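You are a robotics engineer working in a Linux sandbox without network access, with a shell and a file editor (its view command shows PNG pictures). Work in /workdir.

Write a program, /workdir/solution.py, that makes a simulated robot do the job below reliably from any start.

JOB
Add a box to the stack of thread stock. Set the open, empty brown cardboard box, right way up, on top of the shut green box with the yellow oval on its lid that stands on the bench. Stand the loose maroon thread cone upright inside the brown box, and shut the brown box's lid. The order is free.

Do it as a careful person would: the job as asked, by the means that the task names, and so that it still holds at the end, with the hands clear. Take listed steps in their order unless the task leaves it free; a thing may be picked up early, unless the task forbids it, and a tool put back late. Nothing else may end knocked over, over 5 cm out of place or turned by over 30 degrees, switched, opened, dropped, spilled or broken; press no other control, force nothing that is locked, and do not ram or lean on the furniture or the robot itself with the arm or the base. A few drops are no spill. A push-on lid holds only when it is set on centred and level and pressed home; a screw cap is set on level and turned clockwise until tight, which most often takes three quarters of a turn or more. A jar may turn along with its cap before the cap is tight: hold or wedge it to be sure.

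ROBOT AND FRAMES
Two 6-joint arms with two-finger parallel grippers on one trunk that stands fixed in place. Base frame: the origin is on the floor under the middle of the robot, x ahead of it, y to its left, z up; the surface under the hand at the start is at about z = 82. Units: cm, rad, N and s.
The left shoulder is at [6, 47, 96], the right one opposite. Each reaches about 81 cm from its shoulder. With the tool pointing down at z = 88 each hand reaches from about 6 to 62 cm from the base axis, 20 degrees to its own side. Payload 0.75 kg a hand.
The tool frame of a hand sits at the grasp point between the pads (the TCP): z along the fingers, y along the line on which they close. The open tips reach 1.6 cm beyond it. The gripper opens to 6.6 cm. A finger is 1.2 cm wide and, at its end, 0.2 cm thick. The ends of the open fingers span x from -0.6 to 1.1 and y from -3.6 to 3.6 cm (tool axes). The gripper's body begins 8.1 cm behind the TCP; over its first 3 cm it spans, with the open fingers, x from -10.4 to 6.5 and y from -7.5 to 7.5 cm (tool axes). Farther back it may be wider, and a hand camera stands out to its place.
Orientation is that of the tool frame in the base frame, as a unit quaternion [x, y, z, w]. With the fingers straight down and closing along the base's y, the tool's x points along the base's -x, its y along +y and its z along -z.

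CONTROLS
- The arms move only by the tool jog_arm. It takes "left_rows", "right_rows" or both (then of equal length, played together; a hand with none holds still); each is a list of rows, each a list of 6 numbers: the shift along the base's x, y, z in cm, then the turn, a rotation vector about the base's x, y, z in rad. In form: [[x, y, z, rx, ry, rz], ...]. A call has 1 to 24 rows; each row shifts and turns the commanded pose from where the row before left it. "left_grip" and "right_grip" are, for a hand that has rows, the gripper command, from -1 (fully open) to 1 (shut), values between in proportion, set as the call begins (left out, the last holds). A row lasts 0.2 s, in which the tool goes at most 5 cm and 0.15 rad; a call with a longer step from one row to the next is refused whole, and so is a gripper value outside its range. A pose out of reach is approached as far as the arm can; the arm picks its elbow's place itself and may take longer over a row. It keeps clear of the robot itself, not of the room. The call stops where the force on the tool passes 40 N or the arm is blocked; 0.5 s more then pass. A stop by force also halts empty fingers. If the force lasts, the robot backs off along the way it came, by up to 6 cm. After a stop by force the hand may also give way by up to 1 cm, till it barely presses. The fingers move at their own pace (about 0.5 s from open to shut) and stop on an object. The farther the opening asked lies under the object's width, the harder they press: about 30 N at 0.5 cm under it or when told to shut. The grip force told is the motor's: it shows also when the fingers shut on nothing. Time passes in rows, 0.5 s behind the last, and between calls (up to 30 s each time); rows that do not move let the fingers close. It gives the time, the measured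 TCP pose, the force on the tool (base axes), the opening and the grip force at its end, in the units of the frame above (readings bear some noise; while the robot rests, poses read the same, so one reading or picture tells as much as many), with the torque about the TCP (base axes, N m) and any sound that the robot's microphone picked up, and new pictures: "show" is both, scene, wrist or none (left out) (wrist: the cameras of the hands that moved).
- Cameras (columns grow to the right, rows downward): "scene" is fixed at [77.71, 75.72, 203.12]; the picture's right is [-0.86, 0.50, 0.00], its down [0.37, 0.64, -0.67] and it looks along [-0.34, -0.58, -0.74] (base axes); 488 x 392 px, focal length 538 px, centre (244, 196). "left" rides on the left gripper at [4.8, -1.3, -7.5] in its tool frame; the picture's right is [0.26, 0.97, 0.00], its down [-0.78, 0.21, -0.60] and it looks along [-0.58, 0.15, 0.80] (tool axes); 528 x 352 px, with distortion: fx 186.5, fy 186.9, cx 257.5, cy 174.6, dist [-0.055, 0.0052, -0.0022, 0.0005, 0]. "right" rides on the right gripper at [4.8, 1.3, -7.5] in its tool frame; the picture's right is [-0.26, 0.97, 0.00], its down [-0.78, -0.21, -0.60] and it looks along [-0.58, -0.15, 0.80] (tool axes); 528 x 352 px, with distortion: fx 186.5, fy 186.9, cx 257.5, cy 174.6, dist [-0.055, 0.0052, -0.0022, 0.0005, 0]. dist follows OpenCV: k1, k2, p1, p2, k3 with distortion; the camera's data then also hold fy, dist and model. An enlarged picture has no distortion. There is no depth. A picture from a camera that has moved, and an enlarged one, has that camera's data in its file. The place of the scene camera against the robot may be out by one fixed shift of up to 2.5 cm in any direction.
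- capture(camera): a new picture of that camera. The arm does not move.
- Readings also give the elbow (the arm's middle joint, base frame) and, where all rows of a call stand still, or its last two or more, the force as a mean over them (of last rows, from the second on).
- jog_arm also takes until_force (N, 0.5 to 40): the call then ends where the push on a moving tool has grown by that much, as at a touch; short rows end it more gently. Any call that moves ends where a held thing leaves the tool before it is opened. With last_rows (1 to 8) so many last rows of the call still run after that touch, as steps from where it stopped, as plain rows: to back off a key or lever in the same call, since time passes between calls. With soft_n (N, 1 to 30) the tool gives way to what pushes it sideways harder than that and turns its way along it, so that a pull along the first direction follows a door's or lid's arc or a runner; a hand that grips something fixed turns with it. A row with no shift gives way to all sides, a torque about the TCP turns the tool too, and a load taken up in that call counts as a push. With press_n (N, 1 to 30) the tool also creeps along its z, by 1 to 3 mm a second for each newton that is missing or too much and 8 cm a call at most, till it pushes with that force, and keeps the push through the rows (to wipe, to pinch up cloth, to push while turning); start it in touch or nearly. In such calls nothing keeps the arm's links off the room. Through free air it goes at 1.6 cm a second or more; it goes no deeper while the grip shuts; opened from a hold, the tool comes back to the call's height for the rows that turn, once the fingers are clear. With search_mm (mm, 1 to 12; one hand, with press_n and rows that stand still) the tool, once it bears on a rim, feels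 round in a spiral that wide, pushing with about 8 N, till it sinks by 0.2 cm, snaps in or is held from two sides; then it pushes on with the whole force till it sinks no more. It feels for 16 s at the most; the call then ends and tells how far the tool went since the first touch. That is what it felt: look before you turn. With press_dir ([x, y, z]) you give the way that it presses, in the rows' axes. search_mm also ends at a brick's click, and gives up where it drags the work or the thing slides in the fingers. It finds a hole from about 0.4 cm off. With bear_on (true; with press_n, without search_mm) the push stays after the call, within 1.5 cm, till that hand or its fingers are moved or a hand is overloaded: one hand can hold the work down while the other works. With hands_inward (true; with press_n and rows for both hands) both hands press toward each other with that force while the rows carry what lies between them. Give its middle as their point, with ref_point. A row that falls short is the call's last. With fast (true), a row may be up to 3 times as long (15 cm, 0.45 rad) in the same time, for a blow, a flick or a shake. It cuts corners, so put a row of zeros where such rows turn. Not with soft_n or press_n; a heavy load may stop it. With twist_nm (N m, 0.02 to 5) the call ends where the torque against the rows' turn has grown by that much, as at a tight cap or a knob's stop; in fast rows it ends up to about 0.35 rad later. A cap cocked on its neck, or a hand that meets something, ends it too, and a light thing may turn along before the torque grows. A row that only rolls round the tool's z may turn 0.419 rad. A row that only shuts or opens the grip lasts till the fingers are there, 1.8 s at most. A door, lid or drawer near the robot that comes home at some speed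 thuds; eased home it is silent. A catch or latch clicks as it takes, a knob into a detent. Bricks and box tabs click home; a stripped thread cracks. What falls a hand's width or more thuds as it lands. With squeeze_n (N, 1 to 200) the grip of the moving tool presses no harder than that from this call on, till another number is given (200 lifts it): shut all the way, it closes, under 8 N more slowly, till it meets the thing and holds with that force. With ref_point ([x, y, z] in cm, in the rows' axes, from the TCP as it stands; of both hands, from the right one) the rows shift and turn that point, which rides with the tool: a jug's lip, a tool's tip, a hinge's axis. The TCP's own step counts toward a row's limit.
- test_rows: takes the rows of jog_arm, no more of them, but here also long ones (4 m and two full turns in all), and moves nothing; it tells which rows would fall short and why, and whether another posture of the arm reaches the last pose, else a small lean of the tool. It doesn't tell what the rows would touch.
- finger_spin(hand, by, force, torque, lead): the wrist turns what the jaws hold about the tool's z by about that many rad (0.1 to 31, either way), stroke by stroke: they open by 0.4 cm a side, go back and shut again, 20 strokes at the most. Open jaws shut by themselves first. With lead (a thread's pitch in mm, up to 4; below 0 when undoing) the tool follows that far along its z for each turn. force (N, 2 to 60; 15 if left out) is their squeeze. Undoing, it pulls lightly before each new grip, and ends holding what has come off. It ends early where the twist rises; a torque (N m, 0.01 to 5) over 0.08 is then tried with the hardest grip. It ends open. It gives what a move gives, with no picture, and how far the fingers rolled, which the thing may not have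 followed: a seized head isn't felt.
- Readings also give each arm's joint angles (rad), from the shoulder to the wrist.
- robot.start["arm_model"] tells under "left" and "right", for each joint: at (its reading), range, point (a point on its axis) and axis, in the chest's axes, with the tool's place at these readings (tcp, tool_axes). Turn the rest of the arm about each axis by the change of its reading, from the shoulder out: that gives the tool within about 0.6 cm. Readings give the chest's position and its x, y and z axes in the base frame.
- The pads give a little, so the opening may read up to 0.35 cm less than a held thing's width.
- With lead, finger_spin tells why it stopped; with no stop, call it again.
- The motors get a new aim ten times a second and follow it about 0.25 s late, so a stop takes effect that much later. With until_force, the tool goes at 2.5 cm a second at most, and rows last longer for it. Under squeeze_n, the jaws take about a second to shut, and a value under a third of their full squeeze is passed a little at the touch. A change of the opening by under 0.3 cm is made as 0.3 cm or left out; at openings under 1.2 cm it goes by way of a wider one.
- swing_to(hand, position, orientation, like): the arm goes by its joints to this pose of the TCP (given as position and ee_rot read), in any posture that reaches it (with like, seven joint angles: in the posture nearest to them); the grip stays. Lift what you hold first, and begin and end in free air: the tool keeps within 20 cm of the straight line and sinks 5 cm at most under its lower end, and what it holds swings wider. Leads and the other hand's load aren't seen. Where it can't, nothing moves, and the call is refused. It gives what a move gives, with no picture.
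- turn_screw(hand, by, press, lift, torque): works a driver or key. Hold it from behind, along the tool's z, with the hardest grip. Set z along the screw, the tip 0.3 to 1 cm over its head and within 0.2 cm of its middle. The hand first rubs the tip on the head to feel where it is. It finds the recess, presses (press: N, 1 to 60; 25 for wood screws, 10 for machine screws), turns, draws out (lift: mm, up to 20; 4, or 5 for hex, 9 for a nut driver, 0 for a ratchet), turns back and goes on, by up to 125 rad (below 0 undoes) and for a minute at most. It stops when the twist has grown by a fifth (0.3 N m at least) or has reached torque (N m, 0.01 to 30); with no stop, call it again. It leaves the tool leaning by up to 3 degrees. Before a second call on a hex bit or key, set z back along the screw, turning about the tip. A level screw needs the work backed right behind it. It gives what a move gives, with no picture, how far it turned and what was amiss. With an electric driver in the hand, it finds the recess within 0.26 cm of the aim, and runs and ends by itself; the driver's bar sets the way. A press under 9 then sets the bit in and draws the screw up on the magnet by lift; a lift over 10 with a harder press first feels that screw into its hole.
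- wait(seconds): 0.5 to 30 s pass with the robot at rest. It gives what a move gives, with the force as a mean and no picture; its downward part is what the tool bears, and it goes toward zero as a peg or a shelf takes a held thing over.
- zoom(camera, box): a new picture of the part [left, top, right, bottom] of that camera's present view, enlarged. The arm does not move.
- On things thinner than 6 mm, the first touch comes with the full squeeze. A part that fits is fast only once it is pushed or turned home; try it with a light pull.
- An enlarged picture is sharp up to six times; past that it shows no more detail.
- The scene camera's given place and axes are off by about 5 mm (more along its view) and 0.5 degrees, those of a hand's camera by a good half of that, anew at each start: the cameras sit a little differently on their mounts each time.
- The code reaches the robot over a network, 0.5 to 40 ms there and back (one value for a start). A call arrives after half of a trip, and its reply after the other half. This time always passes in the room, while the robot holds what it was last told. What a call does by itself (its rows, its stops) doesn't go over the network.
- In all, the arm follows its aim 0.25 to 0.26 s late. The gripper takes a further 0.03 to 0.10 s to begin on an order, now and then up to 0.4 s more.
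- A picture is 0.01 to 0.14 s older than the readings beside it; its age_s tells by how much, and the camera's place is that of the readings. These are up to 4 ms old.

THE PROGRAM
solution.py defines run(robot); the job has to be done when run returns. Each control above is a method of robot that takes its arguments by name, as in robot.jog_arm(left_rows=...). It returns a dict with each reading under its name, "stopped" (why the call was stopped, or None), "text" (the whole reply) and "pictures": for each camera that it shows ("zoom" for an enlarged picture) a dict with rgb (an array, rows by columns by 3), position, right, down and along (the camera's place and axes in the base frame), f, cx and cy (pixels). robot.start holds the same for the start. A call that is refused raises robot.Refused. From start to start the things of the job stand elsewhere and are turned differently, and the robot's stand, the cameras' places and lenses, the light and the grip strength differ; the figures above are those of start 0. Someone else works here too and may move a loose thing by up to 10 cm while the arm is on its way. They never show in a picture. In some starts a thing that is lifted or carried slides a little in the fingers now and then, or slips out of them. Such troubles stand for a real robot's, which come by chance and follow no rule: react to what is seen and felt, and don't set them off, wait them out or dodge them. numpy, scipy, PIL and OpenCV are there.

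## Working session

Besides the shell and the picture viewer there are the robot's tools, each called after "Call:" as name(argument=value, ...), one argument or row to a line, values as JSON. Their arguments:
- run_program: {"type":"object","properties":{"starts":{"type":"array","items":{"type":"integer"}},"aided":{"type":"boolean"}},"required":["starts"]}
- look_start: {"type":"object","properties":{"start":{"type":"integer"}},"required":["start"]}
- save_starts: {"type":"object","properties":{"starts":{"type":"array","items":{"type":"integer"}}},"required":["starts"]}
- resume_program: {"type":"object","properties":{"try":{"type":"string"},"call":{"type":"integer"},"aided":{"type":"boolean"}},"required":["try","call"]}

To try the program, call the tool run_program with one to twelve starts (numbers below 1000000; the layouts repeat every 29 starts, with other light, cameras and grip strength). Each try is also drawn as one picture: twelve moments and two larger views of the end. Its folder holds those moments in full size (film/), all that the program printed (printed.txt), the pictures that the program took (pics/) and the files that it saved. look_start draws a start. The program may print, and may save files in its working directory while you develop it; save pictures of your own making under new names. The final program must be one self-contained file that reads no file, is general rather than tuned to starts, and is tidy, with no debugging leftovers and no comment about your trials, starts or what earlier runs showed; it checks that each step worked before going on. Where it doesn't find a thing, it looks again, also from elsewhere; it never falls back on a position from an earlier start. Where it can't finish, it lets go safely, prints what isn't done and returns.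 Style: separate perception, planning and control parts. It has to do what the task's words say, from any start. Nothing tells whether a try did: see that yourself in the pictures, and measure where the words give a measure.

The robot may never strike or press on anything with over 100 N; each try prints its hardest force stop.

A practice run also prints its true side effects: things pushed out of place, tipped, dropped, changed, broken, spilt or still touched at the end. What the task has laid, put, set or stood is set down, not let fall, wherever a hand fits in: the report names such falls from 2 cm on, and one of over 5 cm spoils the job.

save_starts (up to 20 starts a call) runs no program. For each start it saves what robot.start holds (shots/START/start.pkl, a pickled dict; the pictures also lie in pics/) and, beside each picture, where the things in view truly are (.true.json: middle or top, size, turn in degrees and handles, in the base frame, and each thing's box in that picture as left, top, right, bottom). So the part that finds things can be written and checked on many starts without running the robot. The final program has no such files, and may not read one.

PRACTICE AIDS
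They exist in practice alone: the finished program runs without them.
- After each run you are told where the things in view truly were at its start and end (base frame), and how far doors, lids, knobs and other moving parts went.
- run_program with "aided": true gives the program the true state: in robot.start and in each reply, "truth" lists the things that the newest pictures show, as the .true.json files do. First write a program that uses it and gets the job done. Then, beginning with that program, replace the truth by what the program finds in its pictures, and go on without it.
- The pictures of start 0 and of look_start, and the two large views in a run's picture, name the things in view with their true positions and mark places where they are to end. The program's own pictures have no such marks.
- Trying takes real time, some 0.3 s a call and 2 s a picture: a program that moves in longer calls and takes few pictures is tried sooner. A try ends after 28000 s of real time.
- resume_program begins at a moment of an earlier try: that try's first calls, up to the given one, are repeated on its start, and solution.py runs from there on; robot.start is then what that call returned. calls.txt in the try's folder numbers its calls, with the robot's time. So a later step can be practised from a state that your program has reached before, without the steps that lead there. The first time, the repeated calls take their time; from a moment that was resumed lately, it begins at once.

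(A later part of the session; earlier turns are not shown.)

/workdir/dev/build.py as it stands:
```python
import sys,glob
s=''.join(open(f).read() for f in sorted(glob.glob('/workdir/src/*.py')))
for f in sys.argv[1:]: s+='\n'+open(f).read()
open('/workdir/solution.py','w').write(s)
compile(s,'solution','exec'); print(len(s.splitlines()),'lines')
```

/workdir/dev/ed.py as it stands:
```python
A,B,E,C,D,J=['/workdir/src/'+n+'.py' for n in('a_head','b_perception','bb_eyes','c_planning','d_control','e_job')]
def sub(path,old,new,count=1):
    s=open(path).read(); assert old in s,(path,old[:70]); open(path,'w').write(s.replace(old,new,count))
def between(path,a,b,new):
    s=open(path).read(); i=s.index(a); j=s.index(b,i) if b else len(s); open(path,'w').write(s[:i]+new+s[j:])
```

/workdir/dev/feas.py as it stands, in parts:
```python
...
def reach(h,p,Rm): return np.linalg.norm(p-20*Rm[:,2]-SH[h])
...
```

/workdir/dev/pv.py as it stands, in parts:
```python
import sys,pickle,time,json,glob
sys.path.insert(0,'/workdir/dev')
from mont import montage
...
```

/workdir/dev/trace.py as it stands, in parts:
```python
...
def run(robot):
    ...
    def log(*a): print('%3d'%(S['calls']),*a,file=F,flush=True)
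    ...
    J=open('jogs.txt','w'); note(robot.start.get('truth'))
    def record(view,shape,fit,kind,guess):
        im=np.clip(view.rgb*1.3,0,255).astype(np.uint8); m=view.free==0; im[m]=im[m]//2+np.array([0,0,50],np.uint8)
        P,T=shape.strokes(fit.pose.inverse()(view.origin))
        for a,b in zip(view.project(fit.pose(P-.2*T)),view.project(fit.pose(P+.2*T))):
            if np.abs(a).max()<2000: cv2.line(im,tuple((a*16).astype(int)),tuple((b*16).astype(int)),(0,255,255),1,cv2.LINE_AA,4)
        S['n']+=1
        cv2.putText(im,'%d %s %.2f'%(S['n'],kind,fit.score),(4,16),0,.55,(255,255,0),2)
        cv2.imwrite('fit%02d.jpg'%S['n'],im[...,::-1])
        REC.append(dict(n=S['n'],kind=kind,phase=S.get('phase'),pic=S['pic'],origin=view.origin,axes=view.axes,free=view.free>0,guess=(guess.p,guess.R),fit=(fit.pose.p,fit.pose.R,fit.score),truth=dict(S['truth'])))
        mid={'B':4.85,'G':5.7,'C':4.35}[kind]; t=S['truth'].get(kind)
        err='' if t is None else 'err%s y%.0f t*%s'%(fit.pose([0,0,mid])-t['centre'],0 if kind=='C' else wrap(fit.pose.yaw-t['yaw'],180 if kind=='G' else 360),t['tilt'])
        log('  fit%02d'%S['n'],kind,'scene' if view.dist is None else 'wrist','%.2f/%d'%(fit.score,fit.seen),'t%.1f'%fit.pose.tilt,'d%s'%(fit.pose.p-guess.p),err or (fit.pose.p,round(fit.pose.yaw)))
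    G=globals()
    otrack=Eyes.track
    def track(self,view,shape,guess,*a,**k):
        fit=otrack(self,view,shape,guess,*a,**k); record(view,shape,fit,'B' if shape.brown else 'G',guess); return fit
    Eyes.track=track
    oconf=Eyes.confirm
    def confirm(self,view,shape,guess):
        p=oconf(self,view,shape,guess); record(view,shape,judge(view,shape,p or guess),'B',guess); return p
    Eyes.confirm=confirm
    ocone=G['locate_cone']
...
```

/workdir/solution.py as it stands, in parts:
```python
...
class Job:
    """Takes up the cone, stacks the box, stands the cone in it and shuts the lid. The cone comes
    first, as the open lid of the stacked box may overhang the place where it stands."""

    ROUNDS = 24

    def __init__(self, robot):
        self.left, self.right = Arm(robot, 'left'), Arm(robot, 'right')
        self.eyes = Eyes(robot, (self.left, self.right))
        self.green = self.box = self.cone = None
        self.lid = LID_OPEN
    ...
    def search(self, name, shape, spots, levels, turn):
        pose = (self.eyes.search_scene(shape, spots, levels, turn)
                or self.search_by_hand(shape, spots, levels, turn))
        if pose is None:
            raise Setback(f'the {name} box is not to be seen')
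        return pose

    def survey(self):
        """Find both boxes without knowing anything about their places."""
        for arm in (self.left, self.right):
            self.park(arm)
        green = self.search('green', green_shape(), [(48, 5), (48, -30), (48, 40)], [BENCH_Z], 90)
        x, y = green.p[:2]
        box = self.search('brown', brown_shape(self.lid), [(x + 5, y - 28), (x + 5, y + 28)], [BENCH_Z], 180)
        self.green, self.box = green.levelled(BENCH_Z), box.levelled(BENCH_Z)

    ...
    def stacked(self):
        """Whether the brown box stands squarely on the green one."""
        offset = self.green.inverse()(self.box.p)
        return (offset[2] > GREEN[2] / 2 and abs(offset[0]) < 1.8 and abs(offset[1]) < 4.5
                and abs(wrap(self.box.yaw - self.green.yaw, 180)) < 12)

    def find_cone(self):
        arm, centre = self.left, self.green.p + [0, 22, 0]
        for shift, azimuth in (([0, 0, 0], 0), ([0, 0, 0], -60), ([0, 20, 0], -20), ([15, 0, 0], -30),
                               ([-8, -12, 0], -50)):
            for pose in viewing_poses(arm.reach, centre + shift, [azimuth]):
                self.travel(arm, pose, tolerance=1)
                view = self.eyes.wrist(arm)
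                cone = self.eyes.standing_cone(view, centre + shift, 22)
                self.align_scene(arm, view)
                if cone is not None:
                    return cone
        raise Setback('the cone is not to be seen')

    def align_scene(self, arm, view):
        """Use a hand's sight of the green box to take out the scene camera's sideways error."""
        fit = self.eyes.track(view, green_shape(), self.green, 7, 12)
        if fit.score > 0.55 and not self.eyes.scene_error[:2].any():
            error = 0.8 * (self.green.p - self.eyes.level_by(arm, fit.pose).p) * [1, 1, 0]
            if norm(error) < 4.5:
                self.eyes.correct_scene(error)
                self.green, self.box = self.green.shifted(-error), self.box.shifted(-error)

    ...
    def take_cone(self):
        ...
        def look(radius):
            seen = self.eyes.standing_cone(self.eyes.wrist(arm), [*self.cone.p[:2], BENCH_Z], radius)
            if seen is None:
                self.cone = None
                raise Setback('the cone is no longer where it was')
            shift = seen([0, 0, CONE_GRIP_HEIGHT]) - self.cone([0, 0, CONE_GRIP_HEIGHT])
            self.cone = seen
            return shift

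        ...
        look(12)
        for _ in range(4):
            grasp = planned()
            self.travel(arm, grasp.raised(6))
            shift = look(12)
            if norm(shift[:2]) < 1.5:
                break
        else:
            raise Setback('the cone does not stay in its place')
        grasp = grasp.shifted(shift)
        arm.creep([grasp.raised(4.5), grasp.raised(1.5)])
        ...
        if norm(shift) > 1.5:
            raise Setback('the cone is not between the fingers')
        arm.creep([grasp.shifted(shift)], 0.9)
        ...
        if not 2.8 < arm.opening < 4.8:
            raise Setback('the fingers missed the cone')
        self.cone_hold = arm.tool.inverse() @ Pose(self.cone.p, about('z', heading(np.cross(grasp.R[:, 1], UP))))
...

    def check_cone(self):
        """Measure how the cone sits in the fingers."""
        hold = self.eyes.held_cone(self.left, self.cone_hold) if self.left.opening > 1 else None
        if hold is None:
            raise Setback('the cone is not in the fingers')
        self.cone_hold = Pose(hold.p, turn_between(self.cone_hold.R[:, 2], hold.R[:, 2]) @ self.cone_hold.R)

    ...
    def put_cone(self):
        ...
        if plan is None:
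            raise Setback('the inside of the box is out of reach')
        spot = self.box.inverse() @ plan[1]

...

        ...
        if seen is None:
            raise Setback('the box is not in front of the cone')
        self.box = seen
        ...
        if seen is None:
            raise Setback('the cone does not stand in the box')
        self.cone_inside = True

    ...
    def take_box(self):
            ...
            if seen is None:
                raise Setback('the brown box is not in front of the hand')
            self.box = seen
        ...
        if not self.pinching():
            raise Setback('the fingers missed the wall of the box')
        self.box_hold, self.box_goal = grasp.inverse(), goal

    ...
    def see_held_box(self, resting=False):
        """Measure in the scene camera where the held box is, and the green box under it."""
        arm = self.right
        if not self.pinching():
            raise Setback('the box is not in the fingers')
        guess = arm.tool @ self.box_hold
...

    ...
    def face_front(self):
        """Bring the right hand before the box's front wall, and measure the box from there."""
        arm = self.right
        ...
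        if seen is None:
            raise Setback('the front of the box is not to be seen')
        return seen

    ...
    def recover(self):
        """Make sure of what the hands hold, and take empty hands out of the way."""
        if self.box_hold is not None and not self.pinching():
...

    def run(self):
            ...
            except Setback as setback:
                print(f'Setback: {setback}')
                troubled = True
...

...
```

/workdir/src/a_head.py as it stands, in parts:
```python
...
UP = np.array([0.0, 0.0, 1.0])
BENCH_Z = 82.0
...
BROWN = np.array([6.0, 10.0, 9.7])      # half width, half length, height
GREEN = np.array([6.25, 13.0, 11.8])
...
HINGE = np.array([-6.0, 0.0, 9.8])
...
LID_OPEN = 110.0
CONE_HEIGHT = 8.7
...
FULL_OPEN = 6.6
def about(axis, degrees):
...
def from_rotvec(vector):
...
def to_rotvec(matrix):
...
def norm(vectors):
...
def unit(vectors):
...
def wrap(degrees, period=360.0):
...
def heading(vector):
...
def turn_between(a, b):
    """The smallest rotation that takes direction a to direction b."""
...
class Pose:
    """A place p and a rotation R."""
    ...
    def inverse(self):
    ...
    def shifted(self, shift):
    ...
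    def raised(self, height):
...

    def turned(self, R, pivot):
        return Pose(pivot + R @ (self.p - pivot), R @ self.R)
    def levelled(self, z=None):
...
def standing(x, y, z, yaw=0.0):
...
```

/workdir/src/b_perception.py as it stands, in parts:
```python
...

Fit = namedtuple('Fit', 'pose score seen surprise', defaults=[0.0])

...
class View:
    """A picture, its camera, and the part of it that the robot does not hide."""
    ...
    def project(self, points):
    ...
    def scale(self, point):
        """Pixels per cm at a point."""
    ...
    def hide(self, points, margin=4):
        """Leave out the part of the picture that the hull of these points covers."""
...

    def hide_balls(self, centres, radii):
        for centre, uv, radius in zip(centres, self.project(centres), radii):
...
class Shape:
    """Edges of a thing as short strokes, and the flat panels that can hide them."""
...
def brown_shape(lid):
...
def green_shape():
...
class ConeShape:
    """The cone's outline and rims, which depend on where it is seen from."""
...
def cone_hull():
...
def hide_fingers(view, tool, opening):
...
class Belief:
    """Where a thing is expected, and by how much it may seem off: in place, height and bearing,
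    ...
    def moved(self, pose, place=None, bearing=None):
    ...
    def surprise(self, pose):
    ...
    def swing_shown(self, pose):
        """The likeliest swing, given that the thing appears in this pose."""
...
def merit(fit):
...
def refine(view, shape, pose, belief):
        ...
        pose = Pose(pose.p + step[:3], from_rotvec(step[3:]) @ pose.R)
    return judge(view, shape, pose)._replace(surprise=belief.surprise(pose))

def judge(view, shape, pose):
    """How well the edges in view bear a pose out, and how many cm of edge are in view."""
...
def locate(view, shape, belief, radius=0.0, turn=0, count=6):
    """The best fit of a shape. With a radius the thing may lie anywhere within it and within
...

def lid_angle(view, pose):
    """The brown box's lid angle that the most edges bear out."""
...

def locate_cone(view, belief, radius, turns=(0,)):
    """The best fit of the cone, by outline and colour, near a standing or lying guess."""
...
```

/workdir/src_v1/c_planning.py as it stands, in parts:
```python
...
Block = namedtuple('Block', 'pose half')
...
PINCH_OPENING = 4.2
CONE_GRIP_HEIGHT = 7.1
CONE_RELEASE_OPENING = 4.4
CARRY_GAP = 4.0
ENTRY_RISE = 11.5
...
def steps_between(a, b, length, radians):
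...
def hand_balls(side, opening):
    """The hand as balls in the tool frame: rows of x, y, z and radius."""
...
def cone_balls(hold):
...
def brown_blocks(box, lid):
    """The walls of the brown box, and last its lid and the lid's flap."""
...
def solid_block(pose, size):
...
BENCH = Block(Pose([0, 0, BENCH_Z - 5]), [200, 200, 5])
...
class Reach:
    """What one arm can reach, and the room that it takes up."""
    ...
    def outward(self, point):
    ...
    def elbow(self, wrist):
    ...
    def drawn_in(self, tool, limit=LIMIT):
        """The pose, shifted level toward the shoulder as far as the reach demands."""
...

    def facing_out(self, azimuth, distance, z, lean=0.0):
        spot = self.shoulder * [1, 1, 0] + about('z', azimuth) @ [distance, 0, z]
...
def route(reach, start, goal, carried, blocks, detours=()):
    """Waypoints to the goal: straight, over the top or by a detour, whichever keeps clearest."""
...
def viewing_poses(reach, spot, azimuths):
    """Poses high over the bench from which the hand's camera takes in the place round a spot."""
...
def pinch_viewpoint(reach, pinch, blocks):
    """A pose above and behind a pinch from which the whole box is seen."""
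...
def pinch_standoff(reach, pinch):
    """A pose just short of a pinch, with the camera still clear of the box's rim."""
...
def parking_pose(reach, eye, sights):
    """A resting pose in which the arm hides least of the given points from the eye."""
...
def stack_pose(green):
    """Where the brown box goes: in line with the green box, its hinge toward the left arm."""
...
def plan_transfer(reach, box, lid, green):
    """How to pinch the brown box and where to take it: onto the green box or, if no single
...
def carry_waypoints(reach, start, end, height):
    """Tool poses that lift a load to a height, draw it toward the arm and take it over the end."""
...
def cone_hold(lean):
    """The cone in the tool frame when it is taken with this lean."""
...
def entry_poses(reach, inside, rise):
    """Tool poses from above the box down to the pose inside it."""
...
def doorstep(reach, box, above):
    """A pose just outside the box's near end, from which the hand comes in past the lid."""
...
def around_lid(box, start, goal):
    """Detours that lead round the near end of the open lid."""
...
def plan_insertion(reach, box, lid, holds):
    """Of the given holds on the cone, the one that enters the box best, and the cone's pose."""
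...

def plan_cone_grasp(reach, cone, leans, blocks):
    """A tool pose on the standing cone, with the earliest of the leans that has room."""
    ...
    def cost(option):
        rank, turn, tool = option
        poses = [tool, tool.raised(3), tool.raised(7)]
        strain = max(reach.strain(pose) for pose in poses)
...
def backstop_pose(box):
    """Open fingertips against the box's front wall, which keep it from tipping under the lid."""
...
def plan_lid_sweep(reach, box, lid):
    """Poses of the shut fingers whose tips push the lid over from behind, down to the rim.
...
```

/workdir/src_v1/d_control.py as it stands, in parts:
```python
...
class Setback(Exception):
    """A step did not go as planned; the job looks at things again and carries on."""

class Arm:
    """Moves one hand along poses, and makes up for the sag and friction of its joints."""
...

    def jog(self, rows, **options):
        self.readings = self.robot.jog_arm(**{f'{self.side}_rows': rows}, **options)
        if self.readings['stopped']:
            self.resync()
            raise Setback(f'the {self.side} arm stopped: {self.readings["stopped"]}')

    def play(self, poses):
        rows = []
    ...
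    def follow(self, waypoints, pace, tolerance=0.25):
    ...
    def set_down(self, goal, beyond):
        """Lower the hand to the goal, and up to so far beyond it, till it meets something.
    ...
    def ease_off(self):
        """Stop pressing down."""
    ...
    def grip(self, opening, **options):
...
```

View /workdir/pics/z.png

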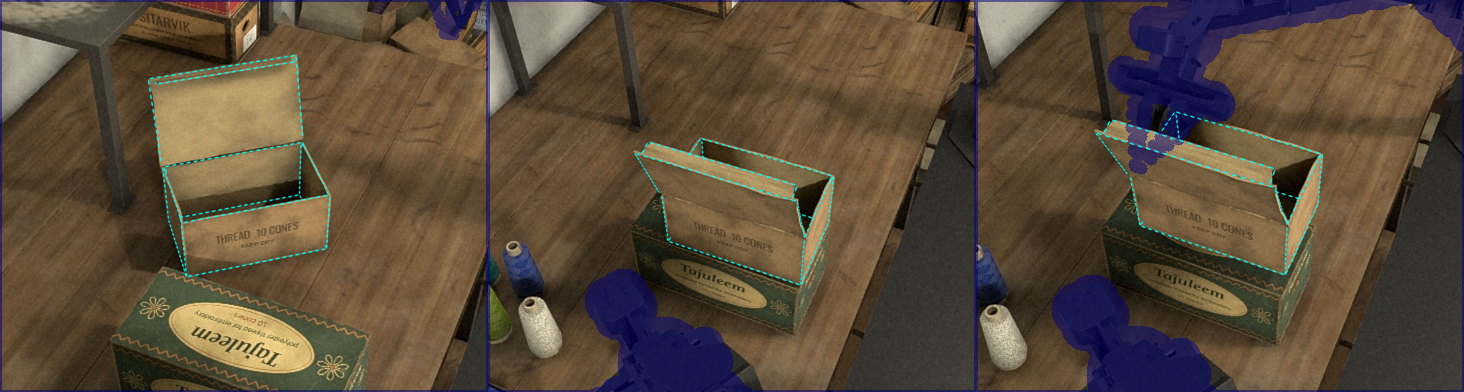

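```bash
cd /workdir && cat > src/bb_eyes.py <<'EOF'


class Eyes:
    """Takes pictures and finds the things of the job in them."""

    KEPT, FOUND, SURE = 0.34, 0.44, 0.6     # scores for a thing in its place, elsewhere, beyond doubt

    def __init__(self, robot, arms):
        self.robot, self.arms = robot, arms
        self.wide = View(robot.start['pictures']['scene'])
        self.scene_error = np.zeros(3)

    def correct_scene(self, error):
        """Take note that things appear shifted by this much more in the scene camera."""
        self.scene_error = self.scene_error + error
        self.wide.origin = self.wide.origin - error

    def scene(self, centre, radius):
        size = self.wide.size
        half = np.minimum(radius * self.wide.scale(centre) * size / size[1], size / 2)
        middle = np.clip(self.wide.project(centre), half, size - half)
        box = np.clip(np.r_[middle - half, middle + half], 0, np.r_[size, size])
        picture = self.robot.zoom(camera='scene', box=box.tolist())['pictures']['zoom']
        view = View(picture, Pose(-self.scene_error))
        for arm in self.arms:
            centres, radii = arm.reach.balls(arm.tool, hand_balls(arm.side, arm.opening))
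            view.hide_balls(centres, radii + 0.8)
        return view

    def wrist(self, arm, cone_hold=None):
        picture = self.robot.capture(camera=arm.side)['pictures'][arm.side]
        view = View(picture, Pose([0, 0, 0]).turned(arm.skew, arm.tool.p))
        hide_fingers(view, arm.tool, arm.opening)
        if cone_hold is not None:
            view.hide((arm.tool @ cone_hold)(cone_hull()), 8)
        return view

    @staticmethod
    def expect(arm, pose, place):
        """A belief about a thing at rest, for a hand's camera or else for the scene camera."""
        if arm is None:
            return Belief(pose, place, 0.4 + 0.7 * place)
        return Belief(pose, place, 0.4 + 0.7 * place, 0.15 + place / 4, arm.skew_doubt, arm.tool.p)

    @staticmethod
    def unskew(arm, fit):
        """Correct a hand's skew by its camera's fit of a level thing; gives the thing's pose."""
        arm.correct_skew(fit.swing.T)
        return fit.pose.turned(fit.swing.T, arm.tool.p).levelled()

    @staticmethod
    def sweep(view, shape, belief, radius, turn):
        """The best fit within a radius and a turn, made sure against better ones next to it."""
        fit = locate(view, shape, belief, radius, turn, 8 + int(radius + turn / 20))
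        if norm(fit.pose.p - belief.pose.p) > radius / 2:
            again = locate(view, shape, belief.moved(fit.pose.levelled(belief.pose.p[2])), 6, 12)
            fit = max(fit, again, key=merit)
        return fit

    def track(self, view, shape, belief, radius=0, turn=0):
        """The fit of a box where it is expected or, if clearly better, farther off; else None."""
        near = locate(view, shape, belief)
        if radius and merit(near) < self.SURE:
            far = self.sweep(view, shape, belief, radius, turn)
            if merit(far) > merit(near) + 0.1 and far.score > self.FOUND:
                return far
        return near if near.score > self.KEPT else None

    def search_scene(self, shape, spots, levels, turn):
        """Search round some spots for a box, and confirm the best fit in a close picture."""
        fits = []
        for x, y in spots:
            view = self.scene(np.array([x, y, BENCH_Z + 8]), 38)
            fits += [self.sweep(view, shape, Belief(standing(x, y, z, 270), 1, 1), 24, turn) for z in levels]
            if max(fit.score for fit in fits) > self.SURE - 0.05:
                break
        guess = max(fits, key=merit).pose
        fit = self.sweep(self.scene(guess([0, 0, 8]), 22), shape, Belief(guess.levelled(), 1, 1), 7, 18)
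        return fit.pose if fit.score > self.FOUND else None

    def standing_cone(self, arm, view, place, radius):
        fit = locate_cone(view, self.expect(arm, Pose(place), 2), radius)
        return fit.pose if fit.score > self.FOUND - 0.02 else None

    def held_cone(self, arm, hold):
        """The cone's pose in the tool frame, or None if it is not in the fingers."""
        fit = locate_cone(self.wrist(arm), Belief(arm.tool @ hold, 0.7, 1, 0.7, 5, arm.tool.p), 1.5)
        return arm.tool.inverse() @ fit.pose if fit.score > self.KEPT else None
EOF
python - <<'EOF'
import sys; sys.path.insert(0,'/workdir/dev')
from ed import *
sub(B,"Fit = namedtuple('Fit', 'pose score seen surprise', defaults=[0.0])","Fit = namedtuple('Fit', 'pose score seen surprise swing', defaults=[0.0, np.eye(3)])")
sub(B,"    return judge(view, shape, pose)._replace(surprise=belief.surprise(pose))","    return judge(view, shape, pose)._replace(surprise=belief.surprise(pose), swing=belief.swing_shown(pose))")
between(B,"def lid_angle(","def locate_cone(",'''def lid_angle(view, pose, expected):
    """The brown box's lid angle: the expected one, unless clearly more edges bear out another."""
    def support(angle):
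        fit = judge(view, brown_shape(angle), pose)
        return fit.score * (fit.seen + Shape.doubt) - 0.4 * fit.seen - min(abs(angle - expected), 10)
    return float(max([expected, *range(0, 131, 2)], key=support))


''')
sub(B,'''    def hide_balls(self''','''    def hide_box(self, pose, size, behind):
        """Leave out a box that stands between the camera and a place behind it."""
        if norm(pose.p - self.origin) < norm(behind - self.origin):
            self.hide(pose(np.array(list(itertools.product((-1, 1), (-1, 1), (0.05, 1)))) * size), 0)

    def hide_balls(self''')
sub(A,'''    def turned(self, R''','''    def backed(self, distance):
        return self.shifted(-distance * self.R[:, 2])

    def turned(self, R''')
sub(C,"poses = [tool, tool.raised(3), tool.raised(7)]","poses = [tool, tool.backed(3), tool.backed(7), tool.raised(5)]")
sub(C,'''    def facing_out(self''','''    def blocks(self, tool):
        """The hand, with room for a load, and the forearm, as obstacles for the other arm."""
        wrist = self.wrist(tool)
        forearm = wrist - self.elbow(wrist)
        return [Block(tool @ Pose([-2, 0, -14.5]), [9, 7.5, 7]), Block(tool @ Pose([0, 0, -2]), [3, 5.5, 5.5]),
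                Block(Pose(wrist - forearm / 2, turn_between(UP, unit(forearm))), [4, 4, self.fore / 2 + 4])]

    def facing_out(self''')
between(D,"class Arm:","    def jog(self",'''class Link:
    """The robot, and its newest readings."""

    def __init__(self, robot):
        self.robot, self.readings = robot, robot.start

    def jog(self, **arguments):
        self.readings = self.robot.jog_arm(**arguments)
        return self.readings['stopped']


class Arm:
    """Moves one hand along poses, and makes up for the sag and friction of its joints."""

    FREE, CARRY, FINE = (4.0, 0.13), (2.4, 0.08), (1.2, 0.05)   # cm and rad in the longest row

    def __init__(self, link, side):
        self.link, self.side = link, side
        self.reach = Reach(side, link.readings)
        self.skew = np.eye(3)       # from the orientation as read to the one the cameras show
        self.sighted = None         # where the skew was measured last
        self.resync()

    def read(self, name):
        return self.link.readings[f'{self.side}_{name}']

    @property
    def tool(self):
        return Pose(self.read('position'), self.skew @ Rotation.from_quat(self.read('ee_rot')).as_matrix())

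    @property
    def opening(self):
        return self.read('width')

    @property
    def skew_doubt(self):
        """By how many degrees the skew may have changed since it was measured."""
        if self.sighted is None:
            return 3.5
        move = self.sighted.inverse() @ self.tool
        return min(1 + 0.06 * norm(move.p) + 2 * norm(to_rotvec(move.R)), 3.0)

    def resync(self):
        self.aim = self.tool
        self.command = Pose(self.aim.p, self.skew.T @ self.aim.R)
        self.bias = np.zeros(6)

    def correct_skew(self, R):
        """Take note that the hand is truly turned by R from where it was thought to be."""
        self.skew = from_rotvec(to_rotvec(R @ self.skew))
        self.aim = Pose(self.aim.p, R @ self.aim.R)
        self.sighted = self.tool

''')
between(D,"    def jog(self, rows","    def play(",'''    def jog(self, rows, **options):
        stopped = self.link.jog(**{f'{self.side}_rows': rows}, **options)
        if stopped:
            self.resync()
            raise Setback(f'the {self.side} arm stopped: {stopped}')

''')
EOF
cat > src/e_job.py <<'EOF'


# ======================================================================================
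# The job
# ======================================================================================

class Job:
    """Takes up the cone, stacks the box, stands the cone in it and shuts the lid. The cone comes
    first, as the open lid of the stacked box may overhang the place where it stands."""

    ROUNDS = 24

    def __init__(self, robot):
        self.refused = robot.Refused
        link = Link(robot)
        self.left, self.right = Arm(link, 'left'), Arm(link, 'right')
        self.eyes = Eyes(robot, (self.left, self.right))
        self.green = self.box = self.cone = None
        self.lid = LID_OPEN
        self.cone_hold = self.box_hold = self.box_goal = None
        self.cone_inside = False

    # ---- getting about

    def obstacles(self, cone=True):
        blocks = [BENCH]
        if self.green is not None:
            blocks.append(solid_block(self.green, GREEN))
        if self.box is not None and self.box_hold is None:
            blocks += brown_blocks(self.box, self.lid)
        if cone and self.cone is not None and self.cone_hold is None:
            blocks.append(solid_block(self.cone, np.array([2.0, 2.0, CONE_HEIGHT])))
        return blocks

    def travel(self, arm, goal, detours=(), tolerance=0.3):
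        balls, pace = hand_balls(arm.side, arm.opening), Arm.FREE
        if arm is self.left and self.cone_hold is not None:
            balls, pace = np.vstack([balls, cone_balls(self.cone_hold)]), Arm.CARRY
        other = self.right if arm is self.left else self.left
        blocks = self.obstacles() + other.reach.blocks(other.tool)
        arm.follow(route(arm.reach, arm.aim, goal, balls, blocks, detours), pace, tolerance)

    def park(self, arm):
        sights = [thing([0, y, z]) for thing in (self.green, self.box) if thing is not None
                  for y in (-10, 0, 10) for z in (5, 20)]
        sights = sights or [[x, y, BENCH_Z + 8] for x in (35, 55) for y in (-25, -5, 15)]
        goal = parking_pose(arm.reach, self.eyes.wide.origin, sights)
        if norm(goal.p - arm.aim.p) > 1:
            self.travel(arm, goal, tolerance=1.5)

    # ---- finding the boxes

    def search_by_hand(self, shape, spots, levels, turn):
        for x, y in spots:
            arm = self.left if y > 5 and self.cone_hold is None else self.right
            spot = np.array([x, y, BENCH_Z])
            for pose in viewing_poses(arm.reach, spot, [heading(spot - arm.reach.shoulder)]):
                self.travel(arm, pose, tolerance=1)
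                view = self.eyes.wrist(arm)
                fit = max((self.eyes.sweep(view, shape, self.eyes.expect(arm, standing(x, y, z, 270), 2), 20, turn)
                           for z in levels), key=merit)
                found = self.eyes.unskew(arm, fit) if fit.score > 0.55 and fit.seen > 70 else None
                self.park(arm)
                if found is not None:
                    return found
        return None

    def search(self, name, shape, spots, levels, turn):
        pose = (self.eyes.search_scene(shape, spots, levels, turn)
                or self.search_by_hand(shape, spots, levels, turn))
        if pose is None:
            raise Setback(f'the {name} box is not to be seen')
        return pose

    def survey(self):
        """Find both boxes without knowing anything about their places."""
        for arm in (self.left, self.right):
            self.park(arm)
        green = self.search('green', green_shape(), [(48, 5), (48, -30), (48, 40)], [BENCH_Z], 90)
        x, y = green.p[:2]
        box = self.search('brown', brown_shape(self.lid), [(x + 5, y - 28), (x + 5, y + 28)], [BENCH_Z], 180)
        self.green, self.box = green.levelled(BENCH_Z), box.levelled(BENCH_Z)

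    def on_top(self, pose):
        return pose.p[2] > BENCH_Z + GREEN[2] / 2

    def grounded(self, pose):
        """A pose of the brown box, put on the level of the bench or of the green box's top."""
        return pose.levelled(BENCH_Z + self.on_top(pose) * GREEN[2])

    def look_at_green(self, view):
        view.hide_box(self.box, BROWN, self.green.p)
        fit = self.eyes.track(view, green_shape(), self.eyes.expect(None, self.green, 0.7), 11, 24)
        if fit is not None:
            self.green = fit.pose.levelled(BENCH_Z)

    def refresh(self):
        """Bring the places of both boxes and the angle of the lid up to date."""
        self.box = self.grounded(self.box)
        self.look_at_green(self.eyes.scene(self.green([0, 0, 7]), 24))
        view = self.eyes.scene(self.box([0, 0, 7]), 27)
        if not self.on_top(self.box):
            view.hide_box(self.green, GREEN, self.box.p)
        shape = brown_shape(self.lid)
        fit = self.eyes.track(view, shape, self.eyes.expect(None, self.box, 1.2), 12, 42)
        if fit is None:
            self.box = self.grounded(self.search('brown', shape, [self.box.p[:2], self.green.p[:2] + [5, -28]],
                                                 [BENCH_Z, BENCH_Z + GREEN[2]], 180))
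        else:
            self.box, self.lid = self.grounded(fit.pose), lid_angle(view, fit.pose, self.lid)

    def see_box(self, arm, place, radius=0, turn=0):
        """Measure the standing brown box with a hand's camera, given how far off it may well be
        and how far at the most. Tells whether it was seen."""
        view = self.eyes.wrist(arm, self.cone_hold if arm is self.left else None)
        fit = self.eyes.track(view, brown_shape(self.lid), self.eyes.expect(arm, self.box, place), radius, turn)
        if fit is None or fit.pose.tilt > 11:
            return False
        self.box = self.eyes.unskew(arm, fit)
        return True

    def stacked(self):
        """Whether the brown box stands squarely on the green one."""
        offset = self.green.inverse()(self.box.p)
        return (self.on_top(self.box) and abs(offset[0]) < 2.2 and abs(offset[1]) < 4.8
                and abs(wrap(self.box.yaw - self.green.yaw, 180)) < 14)

    # ---- the cone

    def find_cone(self):
        arm, centre = self.left, self.green.p + [0, 22, 0]
        for shift, azimuth in (([0, 0, 0], 0), ([0, 0, 0], -60), ([0, 20, 0], -20), ([15, 0, 0], -30),
                               ([-8, -12, 0], -50)):
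            for pose in viewing_poses(arm.reach, centre + shift, [azimuth]):
                self.travel(arm, pose, tolerance=1)
                if arm.sighted is None:
                    self.align_scene(arm)
                cone = self.eyes.standing_cone(arm, self.eyes.wrist(arm), centre + shift, 22)
                if cone is not None:
                    return cone
        raise Setback('the cone is not to be seen')

    def align_scene(self, arm):
        """Use a hand's sight of the green box to take out the scene camera's sideways error."""
        fit = self.eyes.track(self.eyes.wrist(arm), green_shape(), self.eyes.expect(arm, self.green, 2))
        if fit is not None and fit.score > 0.55:
            error = 0.8 * (self.green.p - self.eyes.unskew(arm, fit).p) * [1, 1, 0]
            self.eyes.correct_scene(error)
            self.green, self.box = self.green.shifted(-error), self.box.shifted(-error)

    def see_cone(self, radius):
        """Measure the standing cone from close by; gives the shift of the place to grip."""
        arm = self.left
        seen = self.eyes.standing_cone(arm, self.eyes.wrist(arm), [*self.cone.p[:2], BENCH_Z], radius)
        before, self.cone = self.cone, seen
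        if seen is None:
            raise Setback('the cone is no longer where it was')
        return seen([0, 0, CONE_GRIP_HEIGHT]) - before([0, 0, CONE_GRIP_HEIGHT])

    def take_cone(self):
        arm = self.left
        arm.grip(FULL_OPEN)
        self.cone = self.find_cone()
        lean = best_cone_lean(arm.reach, self.green)

        def planned():
            foot = self.cone([0, 0, CONE_GRIP_HEIGHT]) - CONE_GRIP_HEIGHT * UP
            return plan_cone_grasp(arm.reach, foot, [lean, lean + 7, lean - 7], self.obstacles(cone=False))

        self.travel(arm, arm.reach.drawn_in(planned().backed(10).raised(4)), tolerance=1)
        self.see_cone(12)
        for _ in range(4):
            grasp = planned()
            self.travel(arm, grasp.backed(6).raised(1))
            shift = self.see_cone(12)
            if norm(shift[:2]) < 1.5:
                break
        else:
            raise Setback('the cone does not stay in its place')
        grasp = grasp.shifted(shift)
        arm.creep([grasp.backed(4.5), grasp.backed(1.5)])
        shift = self.see_cone(4)
        if norm(shift) > 1.5:
            raise Setback('the cone is not between the fingers')
        arm.creep([grasp.shifted(shift)], 0.9)
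        arm.grip(0, squeeze_n=18)
        if not 2.8 < arm.opening < 4.8:
            raise Setback('the fingers missed the cone')
        self.cone_hold = arm.tool.inverse() @ Pose(self.cone.p, about('z', heading(np.cross(grasp.R[:, 1], UP))))
        arm.creep([arm.aim.raised(3)])
        self.check_cone()

    def check_cone(self):
        """Measure how the cone sits in the fingers."""
        hold = self.eyes.held_cone(self.left, self.cone_hold) if self.left.opening > 1 else None
        if hold is None:
            raise Setback('the cone is not in the fingers')
        self.cone_hold = Pose(hold.p, turn_between(self.cone_hold.R[:, 2], hold.R[:, 2]) @ self.cone_hold.R)

    def hold_cone_aside(self):
        spot = self.green.p + [-3, 28, 4]
        pose = standing(*spot, heading(spot - self.left.reach.shoulder)) @ self.cone_hold.inverse()
        if norm(pose.p - self.left.aim.p) > 3:
            self.travel(self.left, pose, tolerance=1.5)

    def put_cone(self):
        arm = self.left
        self.park(self.right)
        self.check_cone()
        plan = plan_insertion(arm.reach, self.box, self.lid, [self.cone_hold])
        if plan is None:
            raise Setback('the inside of the box is out of reach')
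        spot = self.box.inverse() @ plan[1]

        def entry():
            return entry_poses(arm.reach, self.box @ spot @ self.cone_hold.inverse(), ENTRY_RISE)

        self.travel(arm, doorstep(arm.reach, self.box, entry()[0]), around_lid(self.box, arm.aim, entry()[0]))
        if not self.see_box(arm, 1.2, 11, 24):
            raise Setback('the box is not in front of the cone')
        arm.follow([entry()[0]], Arm.CARRY)
        self.check_cone()
        self.see_box(arm, 0.6)
        arm.follow([entry()[0]], Arm.FINE)
        arm.creep(entry()[1:3])
        self.see_box(arm, 0.4)
        poses = entry()
        arm.creep(poses[3:-1])
        arm.set_down(poses[-1], 0.2)
        arm.ease_off()
        self.cone = arm.tool @ self.cone_hold
        arm.grip(CONE_RELEASE_OPENING)
        self.cone_hold = None
        arm.creep(poses[-2:2:-1], 1.2)
        arm.creep(poses[2:1:-1])
        seen = self.eyes.standing_cone(arm, self.eyes.wrist(arm), self.cone.p, 4)
        arm.creep(poses[1::-1], 2.5)
        arm.follow([doorstep(arm.reach, self.box, poses[0])], Arm.CARRY, 1)
        if seen is None:
            raise Setback('the cone does not stand in the box')
        self.cone_inside = True

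    # ---- the box

    def take_box(self):
        arm = self.right
        arm.grip(FULL_OPEN)
        for _ in range(4):
            grasp, goal = plan_transfer(arm.reach, self.box, self.lid, self.green)
            expected = self.box @ grasp
            self.travel(arm, pinch_viewpoint(arm.reach, expected, self.obstacles()), tolerance=1)
            if not self.see_box(arm, 1.5, 12, 42):
                raise Setback('the brown box is not in front of the hand')
            if steps_between(expected, self.box @ grasp, 3.5, 0.25) > 1:
                continue
            expected = self.box @ grasp
            self.travel(arm, pinch_standoff(arm.reach, expected))
            if self.see_box(arm, 0.6, 12, 42) and steps_between(expected, self.box @ grasp, 2, 0.12) == 1:
                break
        else:
            raise Setback('the brown box does not stay in its place')
        arm.grip(PINCH_OPENING)
        pinch = self.box @ grasp
        arm.follow([arm.reach.drawn_in(pinch.raised(5.5), Reach.UTMOST)], Arm.FINE)
        arm.creep([pinch.raised(4), pinch.raised(1)])
        arm.creep([pinch], 0.6)
        arm.grip(0)
        if not self.pinching():
            raise Setback('the fingers missed the wall of the box')
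        self.box_hold, self.box_goal = grasp.inverse(), goal

    def pinching(self):
        return 0.08 < self.right.opening < 1.0

    def see_held_box(self, resting=False):
        """Measure in the scene camera where the held box is, and the green box under it."""
        arm = self.right
        if not self.pinching():
            raise Setback('the box is not in the fingers')
        self.box = arm.tool @ self.box_hold
        view = self.eyes.scene(self.box([0, 0, 3]), 25)
        fit = self.eyes.track(view, brown_shape(self.lid), Belief(self.box, 1.0, 1, 0.4, 4, arm.tool.p))
        if fit is not None:
            self.box = fit.pose
            if resting:
                ray = self.box.p - view.origin
                lowest = self.box.p[2] - np.abs(self.box.R[2, :2]) @ BROWN[:2]
                self.box = self.box.shifted(ray * (self.box_goal.p[2] - lowest) / ray[2])
            self.box_hold = arm.tool.inverse() @ self.box
        self.look_at_green(view)
        self.box_goal = stack_pose(self.green)

    def put_box(self):
        arm = self.right
        on_top = self.on_top(self.box_goal)

        def end():
            return self.box_goal @ self.box_hold.inverse()

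        arm.follow(carry_waypoints(arm.reach, arm.aim, end(), end().p[2] + CARRY_GAP), Arm.CARRY, 0.5)
        if on_top:
            self.see_held_box()
        for tries_left in (2, 1, 0):
            arm.follow([end().raised(2.5)], Arm.FINE)
            resting = arm.set_down(end(), 2.0)
            arm.ease_off()
            if not on_top:
                break
            self.see_held_box(resting)
            off = self.box_goal.inverse() @ self.box
            if not tries_left or (resting and abs(off.p[0]) < 0.7 and abs(off.p[1]) < 1.2
                                  and abs(off.yaw) < 4 and off.tilt < 4):
                break
            arm.creep([arm.aim.raised(2.0)])
        self.box = (arm.tool @ self.box_hold).levelled(self.box_goal.p[2])
        arm.grip(PINCH_OPENING)
        self.box_hold = None
        arm.creep([arm.aim.raised(5.5)])
        self.park(arm)

    # ---- the lid

    def face_front(self):
        """Bring the right hand before the box's front wall, and measure the box from there."""
        arm = self.right
        arm.grip(FULL_OPEN)
        self.travel(arm, backstop_pose(self.box).shifted(self.box.R @ [7, 0, 4]), tolerance=0.5)
        if not self.see_box(arm, 1.2, 6, 18):
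            raise Setback('the front of the box is not to be seen')

    def shut_lid(self):
        arm, helper = self.left, self.right
        arm.grip(0)
        poses = plan_lid_sweep(arm.reach, self.box, self.lid)
        behind = poses[0].shifted(self.box.R @ [-3, 0, 1])
        self.travel(arm, behind, around_lid(self.box, arm.aim, behind))
        top = self.box.p[2] + HINGE[2]
        self.face_front()
        backstop = backstop_pose(self.box)
        helper.follow([backstop.shifted(self.box.R @ [2, 0, 0])], Arm.FINE)
        helper.creep([backstop], 0.7)
        arm.creep(poses, 2.0)
        arm.set_down(poses[-1].raised(top + 0.5 - poses[-1]([0, 0, 1.6])[2]), 1.5)
        self.lid = 0.0
        arm.creep([arm.aim.raised(5)], 2.5)
        helper.follow([backstop.shifted(self.box.R @ [7, 0, 4])], Arm.CARRY, 1)
        self.park(arm)
        self.see_box(helper, 0.6)
        self.park(helper)

    # ---- the whole

    def undone(self):
        stacked = self.box is not None and self.box_hold is None and self.stacked()
        return [task for task, done in (('the brown box is not stacked on the green box', stacked),
                                        ('the cone does not stand in the brown box', self.cone_inside),
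                                        ('the lid is not shut', self.lid < 5)) if not done]

    def step(self):
        """Do the next thing that is to be done; tells whether there was one."""
        if self.box is None:
            self.survey()
        elif self.box_hold is not None:
            self.put_box()
        elif self.cone_hold is None and not self.cone_inside:
            self.take_cone()
        else:
            if self.cone_hold is not None:
                self.hold_cone_aside()
            self.refresh()
            if not self.stacked() and self.lid > 80:
                self.take_box()
            elif not self.cone_inside:
                self.put_cone()
            elif self.lid >= 5:
                self.shut_lid()
            else:
                return False
        return True

    def recover(self):
        """Make sure of what the hands hold, and take empty hands out of the way."""
        if self.box_hold is not None and not self.pinching():
            self.box, self.box_hold = self.grounded(self.right.tool @ self.box_hold), None
        if self.cone_hold is not None and self.left.opening < 1:
            self.cone = self.cone_hold = None
        for arm, hold in ((self.left, self.cone_hold), (self.right, self.box_hold)):
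            if hold is None:
                arm.grip(PINCH_OPENING if arm is self.right else max(arm.opening, CONE_RELEASE_OPENING))
                if arm.aim.p[2] < BENCH_Z + 26:
                    arm.creep([arm.aim.raised(6)], 2.0)
                self.park(arm)

    def run(self):
        troubled = False
        for _ in range(self.ROUNDS):
            try:
                if troubled:
                    self.recover()
                troubled = False
                if not self.step():
                    break
            except (Setback, self.refused) as setback:
                print(f'Setback: {setback}')
                troubled = True
        undone = self.undone()
        print(f'Not done: {"; ".join(undone)}.' if undone else 'Done.')


def run(robot):
    Job(robot).run()
EOF
python - <<'EOF'
import sys; sys.path.insert(0,'/workdir/dev')
from ed import *
sub(C,"def plan_cone_grasp(",'''def best_cone_lean(reach, green):
    """The lean of the hand on the cone with which it will enter the stacked box best."""
    leans = range(10, 46, 5)
    holds = [cone_hold(lean) for lean in leans]
    plan = plan_insertion(reach, stack_pose(green).shifted(0.7 * reach.outward(green.p)), LID_OPEN, holds)
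    return leans[holds.index(plan[0])] if plan else 25


def plan_cone_grasp(''')
T='/workdir/dev/trace.py'
between(T,"    otrack=Eyes.track","    oins=",'''    otrack=Eyes.track; osweep=Eyes.sweep; oloc=G['locate']
    def loc(view,shape,belief,radius=0.0,*a,**k):
        fit=oloc(view,shape,belief,radius,*a,**k)
        if not radius: S['near']=fit
        return fit
    G['locate']=loc
    def track(self,view,shape,belief,*a,**k):
        S['in']=1; S['far']=None; fit=otrack(self,view,shape,belief,*a,**k); S['in']=0; n,f=S['near'],S['far']
        record(view,shape,fit or n,'B' if shape.brown else 'G',belief.pose,('REJECTED ' if fit is None else '')+('FAR near%.2f'%n.score if fit is not None and fit is f else 'far%.2f@%.0f'%(merit(f),norm(f.pose.p-n.pose.p)) if f and norm(f.pose.p-n.pose.p)>1.5 else '')); return fit
    Eyes.track=track
    def sweep(view,shape,belief,*a,**k):
        S['far']=fit=osweep(view,shape,belief,*a,**k)
        if not S.get('in'): record(view,shape,fit,'B' if shape.brown else 'G',belief.pose,'sweep')
        return fit
    Eyes.sweep=staticmethod(sweep)
    ouns=Eyes.unskew
    def uns(arm,fit):
        p=ouns(arm,fit); k=S['kind']; t=S['truth'].get(k)
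        if t: log('      ->',arm.side,'err',p([0,0,{'B':4.85,'G':5.7}[k]])-t['centre'],'y%.0f'%wrap(p.yaw-t['yaw'],180),'skew',np.degrees(to_rotvec(arm.skew)))
        return p
    Eyes.unskew=staticmethod(uns)
    ocone=G['locate_cone']
    def lc(view,belief,*a,**k):
        fit=ocone(view,belief,*a,**k); record(view,ConeShape(),fit,'C',belief.pose); return fit
    G['locate_cone']=lc
    ocreep=Arm.creep
    def creep(self,w,*a,**k):
        b=self.bias.copy(); S['drift']=0; S['b0']=b
        try: return ocreep(self,w,*a,**k)
        finally:
            if S['drift']>1.5: log('  creep drift %.1f'%S['drift'],self.bias[:3]-b[:3])
    Arm.creep=creep
    olearn=Arm.learn
    def learn(self,*a):
        olearn(self,*a); S['drift']=max(S.get('drift',0),norm((self.bias-S.get('b0',self.bias))[:3]))
    Arm.learn=learn
''')
sub(T,"def record(view,shape,fit,kind,guess):","def record(view,shape,fit,kind,guess,extra=''):\n        S['kind']=kind")
sub(T,"'%.2f/%d'%(fit.score,fit.seen),","'%.2f/%d s%.0f'%(fit.score,fit.seen,fit.surprise),")
sub(T,"err or (fit.pose.p,round(fit.pose.yaw)))","err or (fit.pose.p,round(fit.pose.yaw)),extra)")
EOF
python dev/build.py dev/trace.py
```

```text
1647 lines
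```

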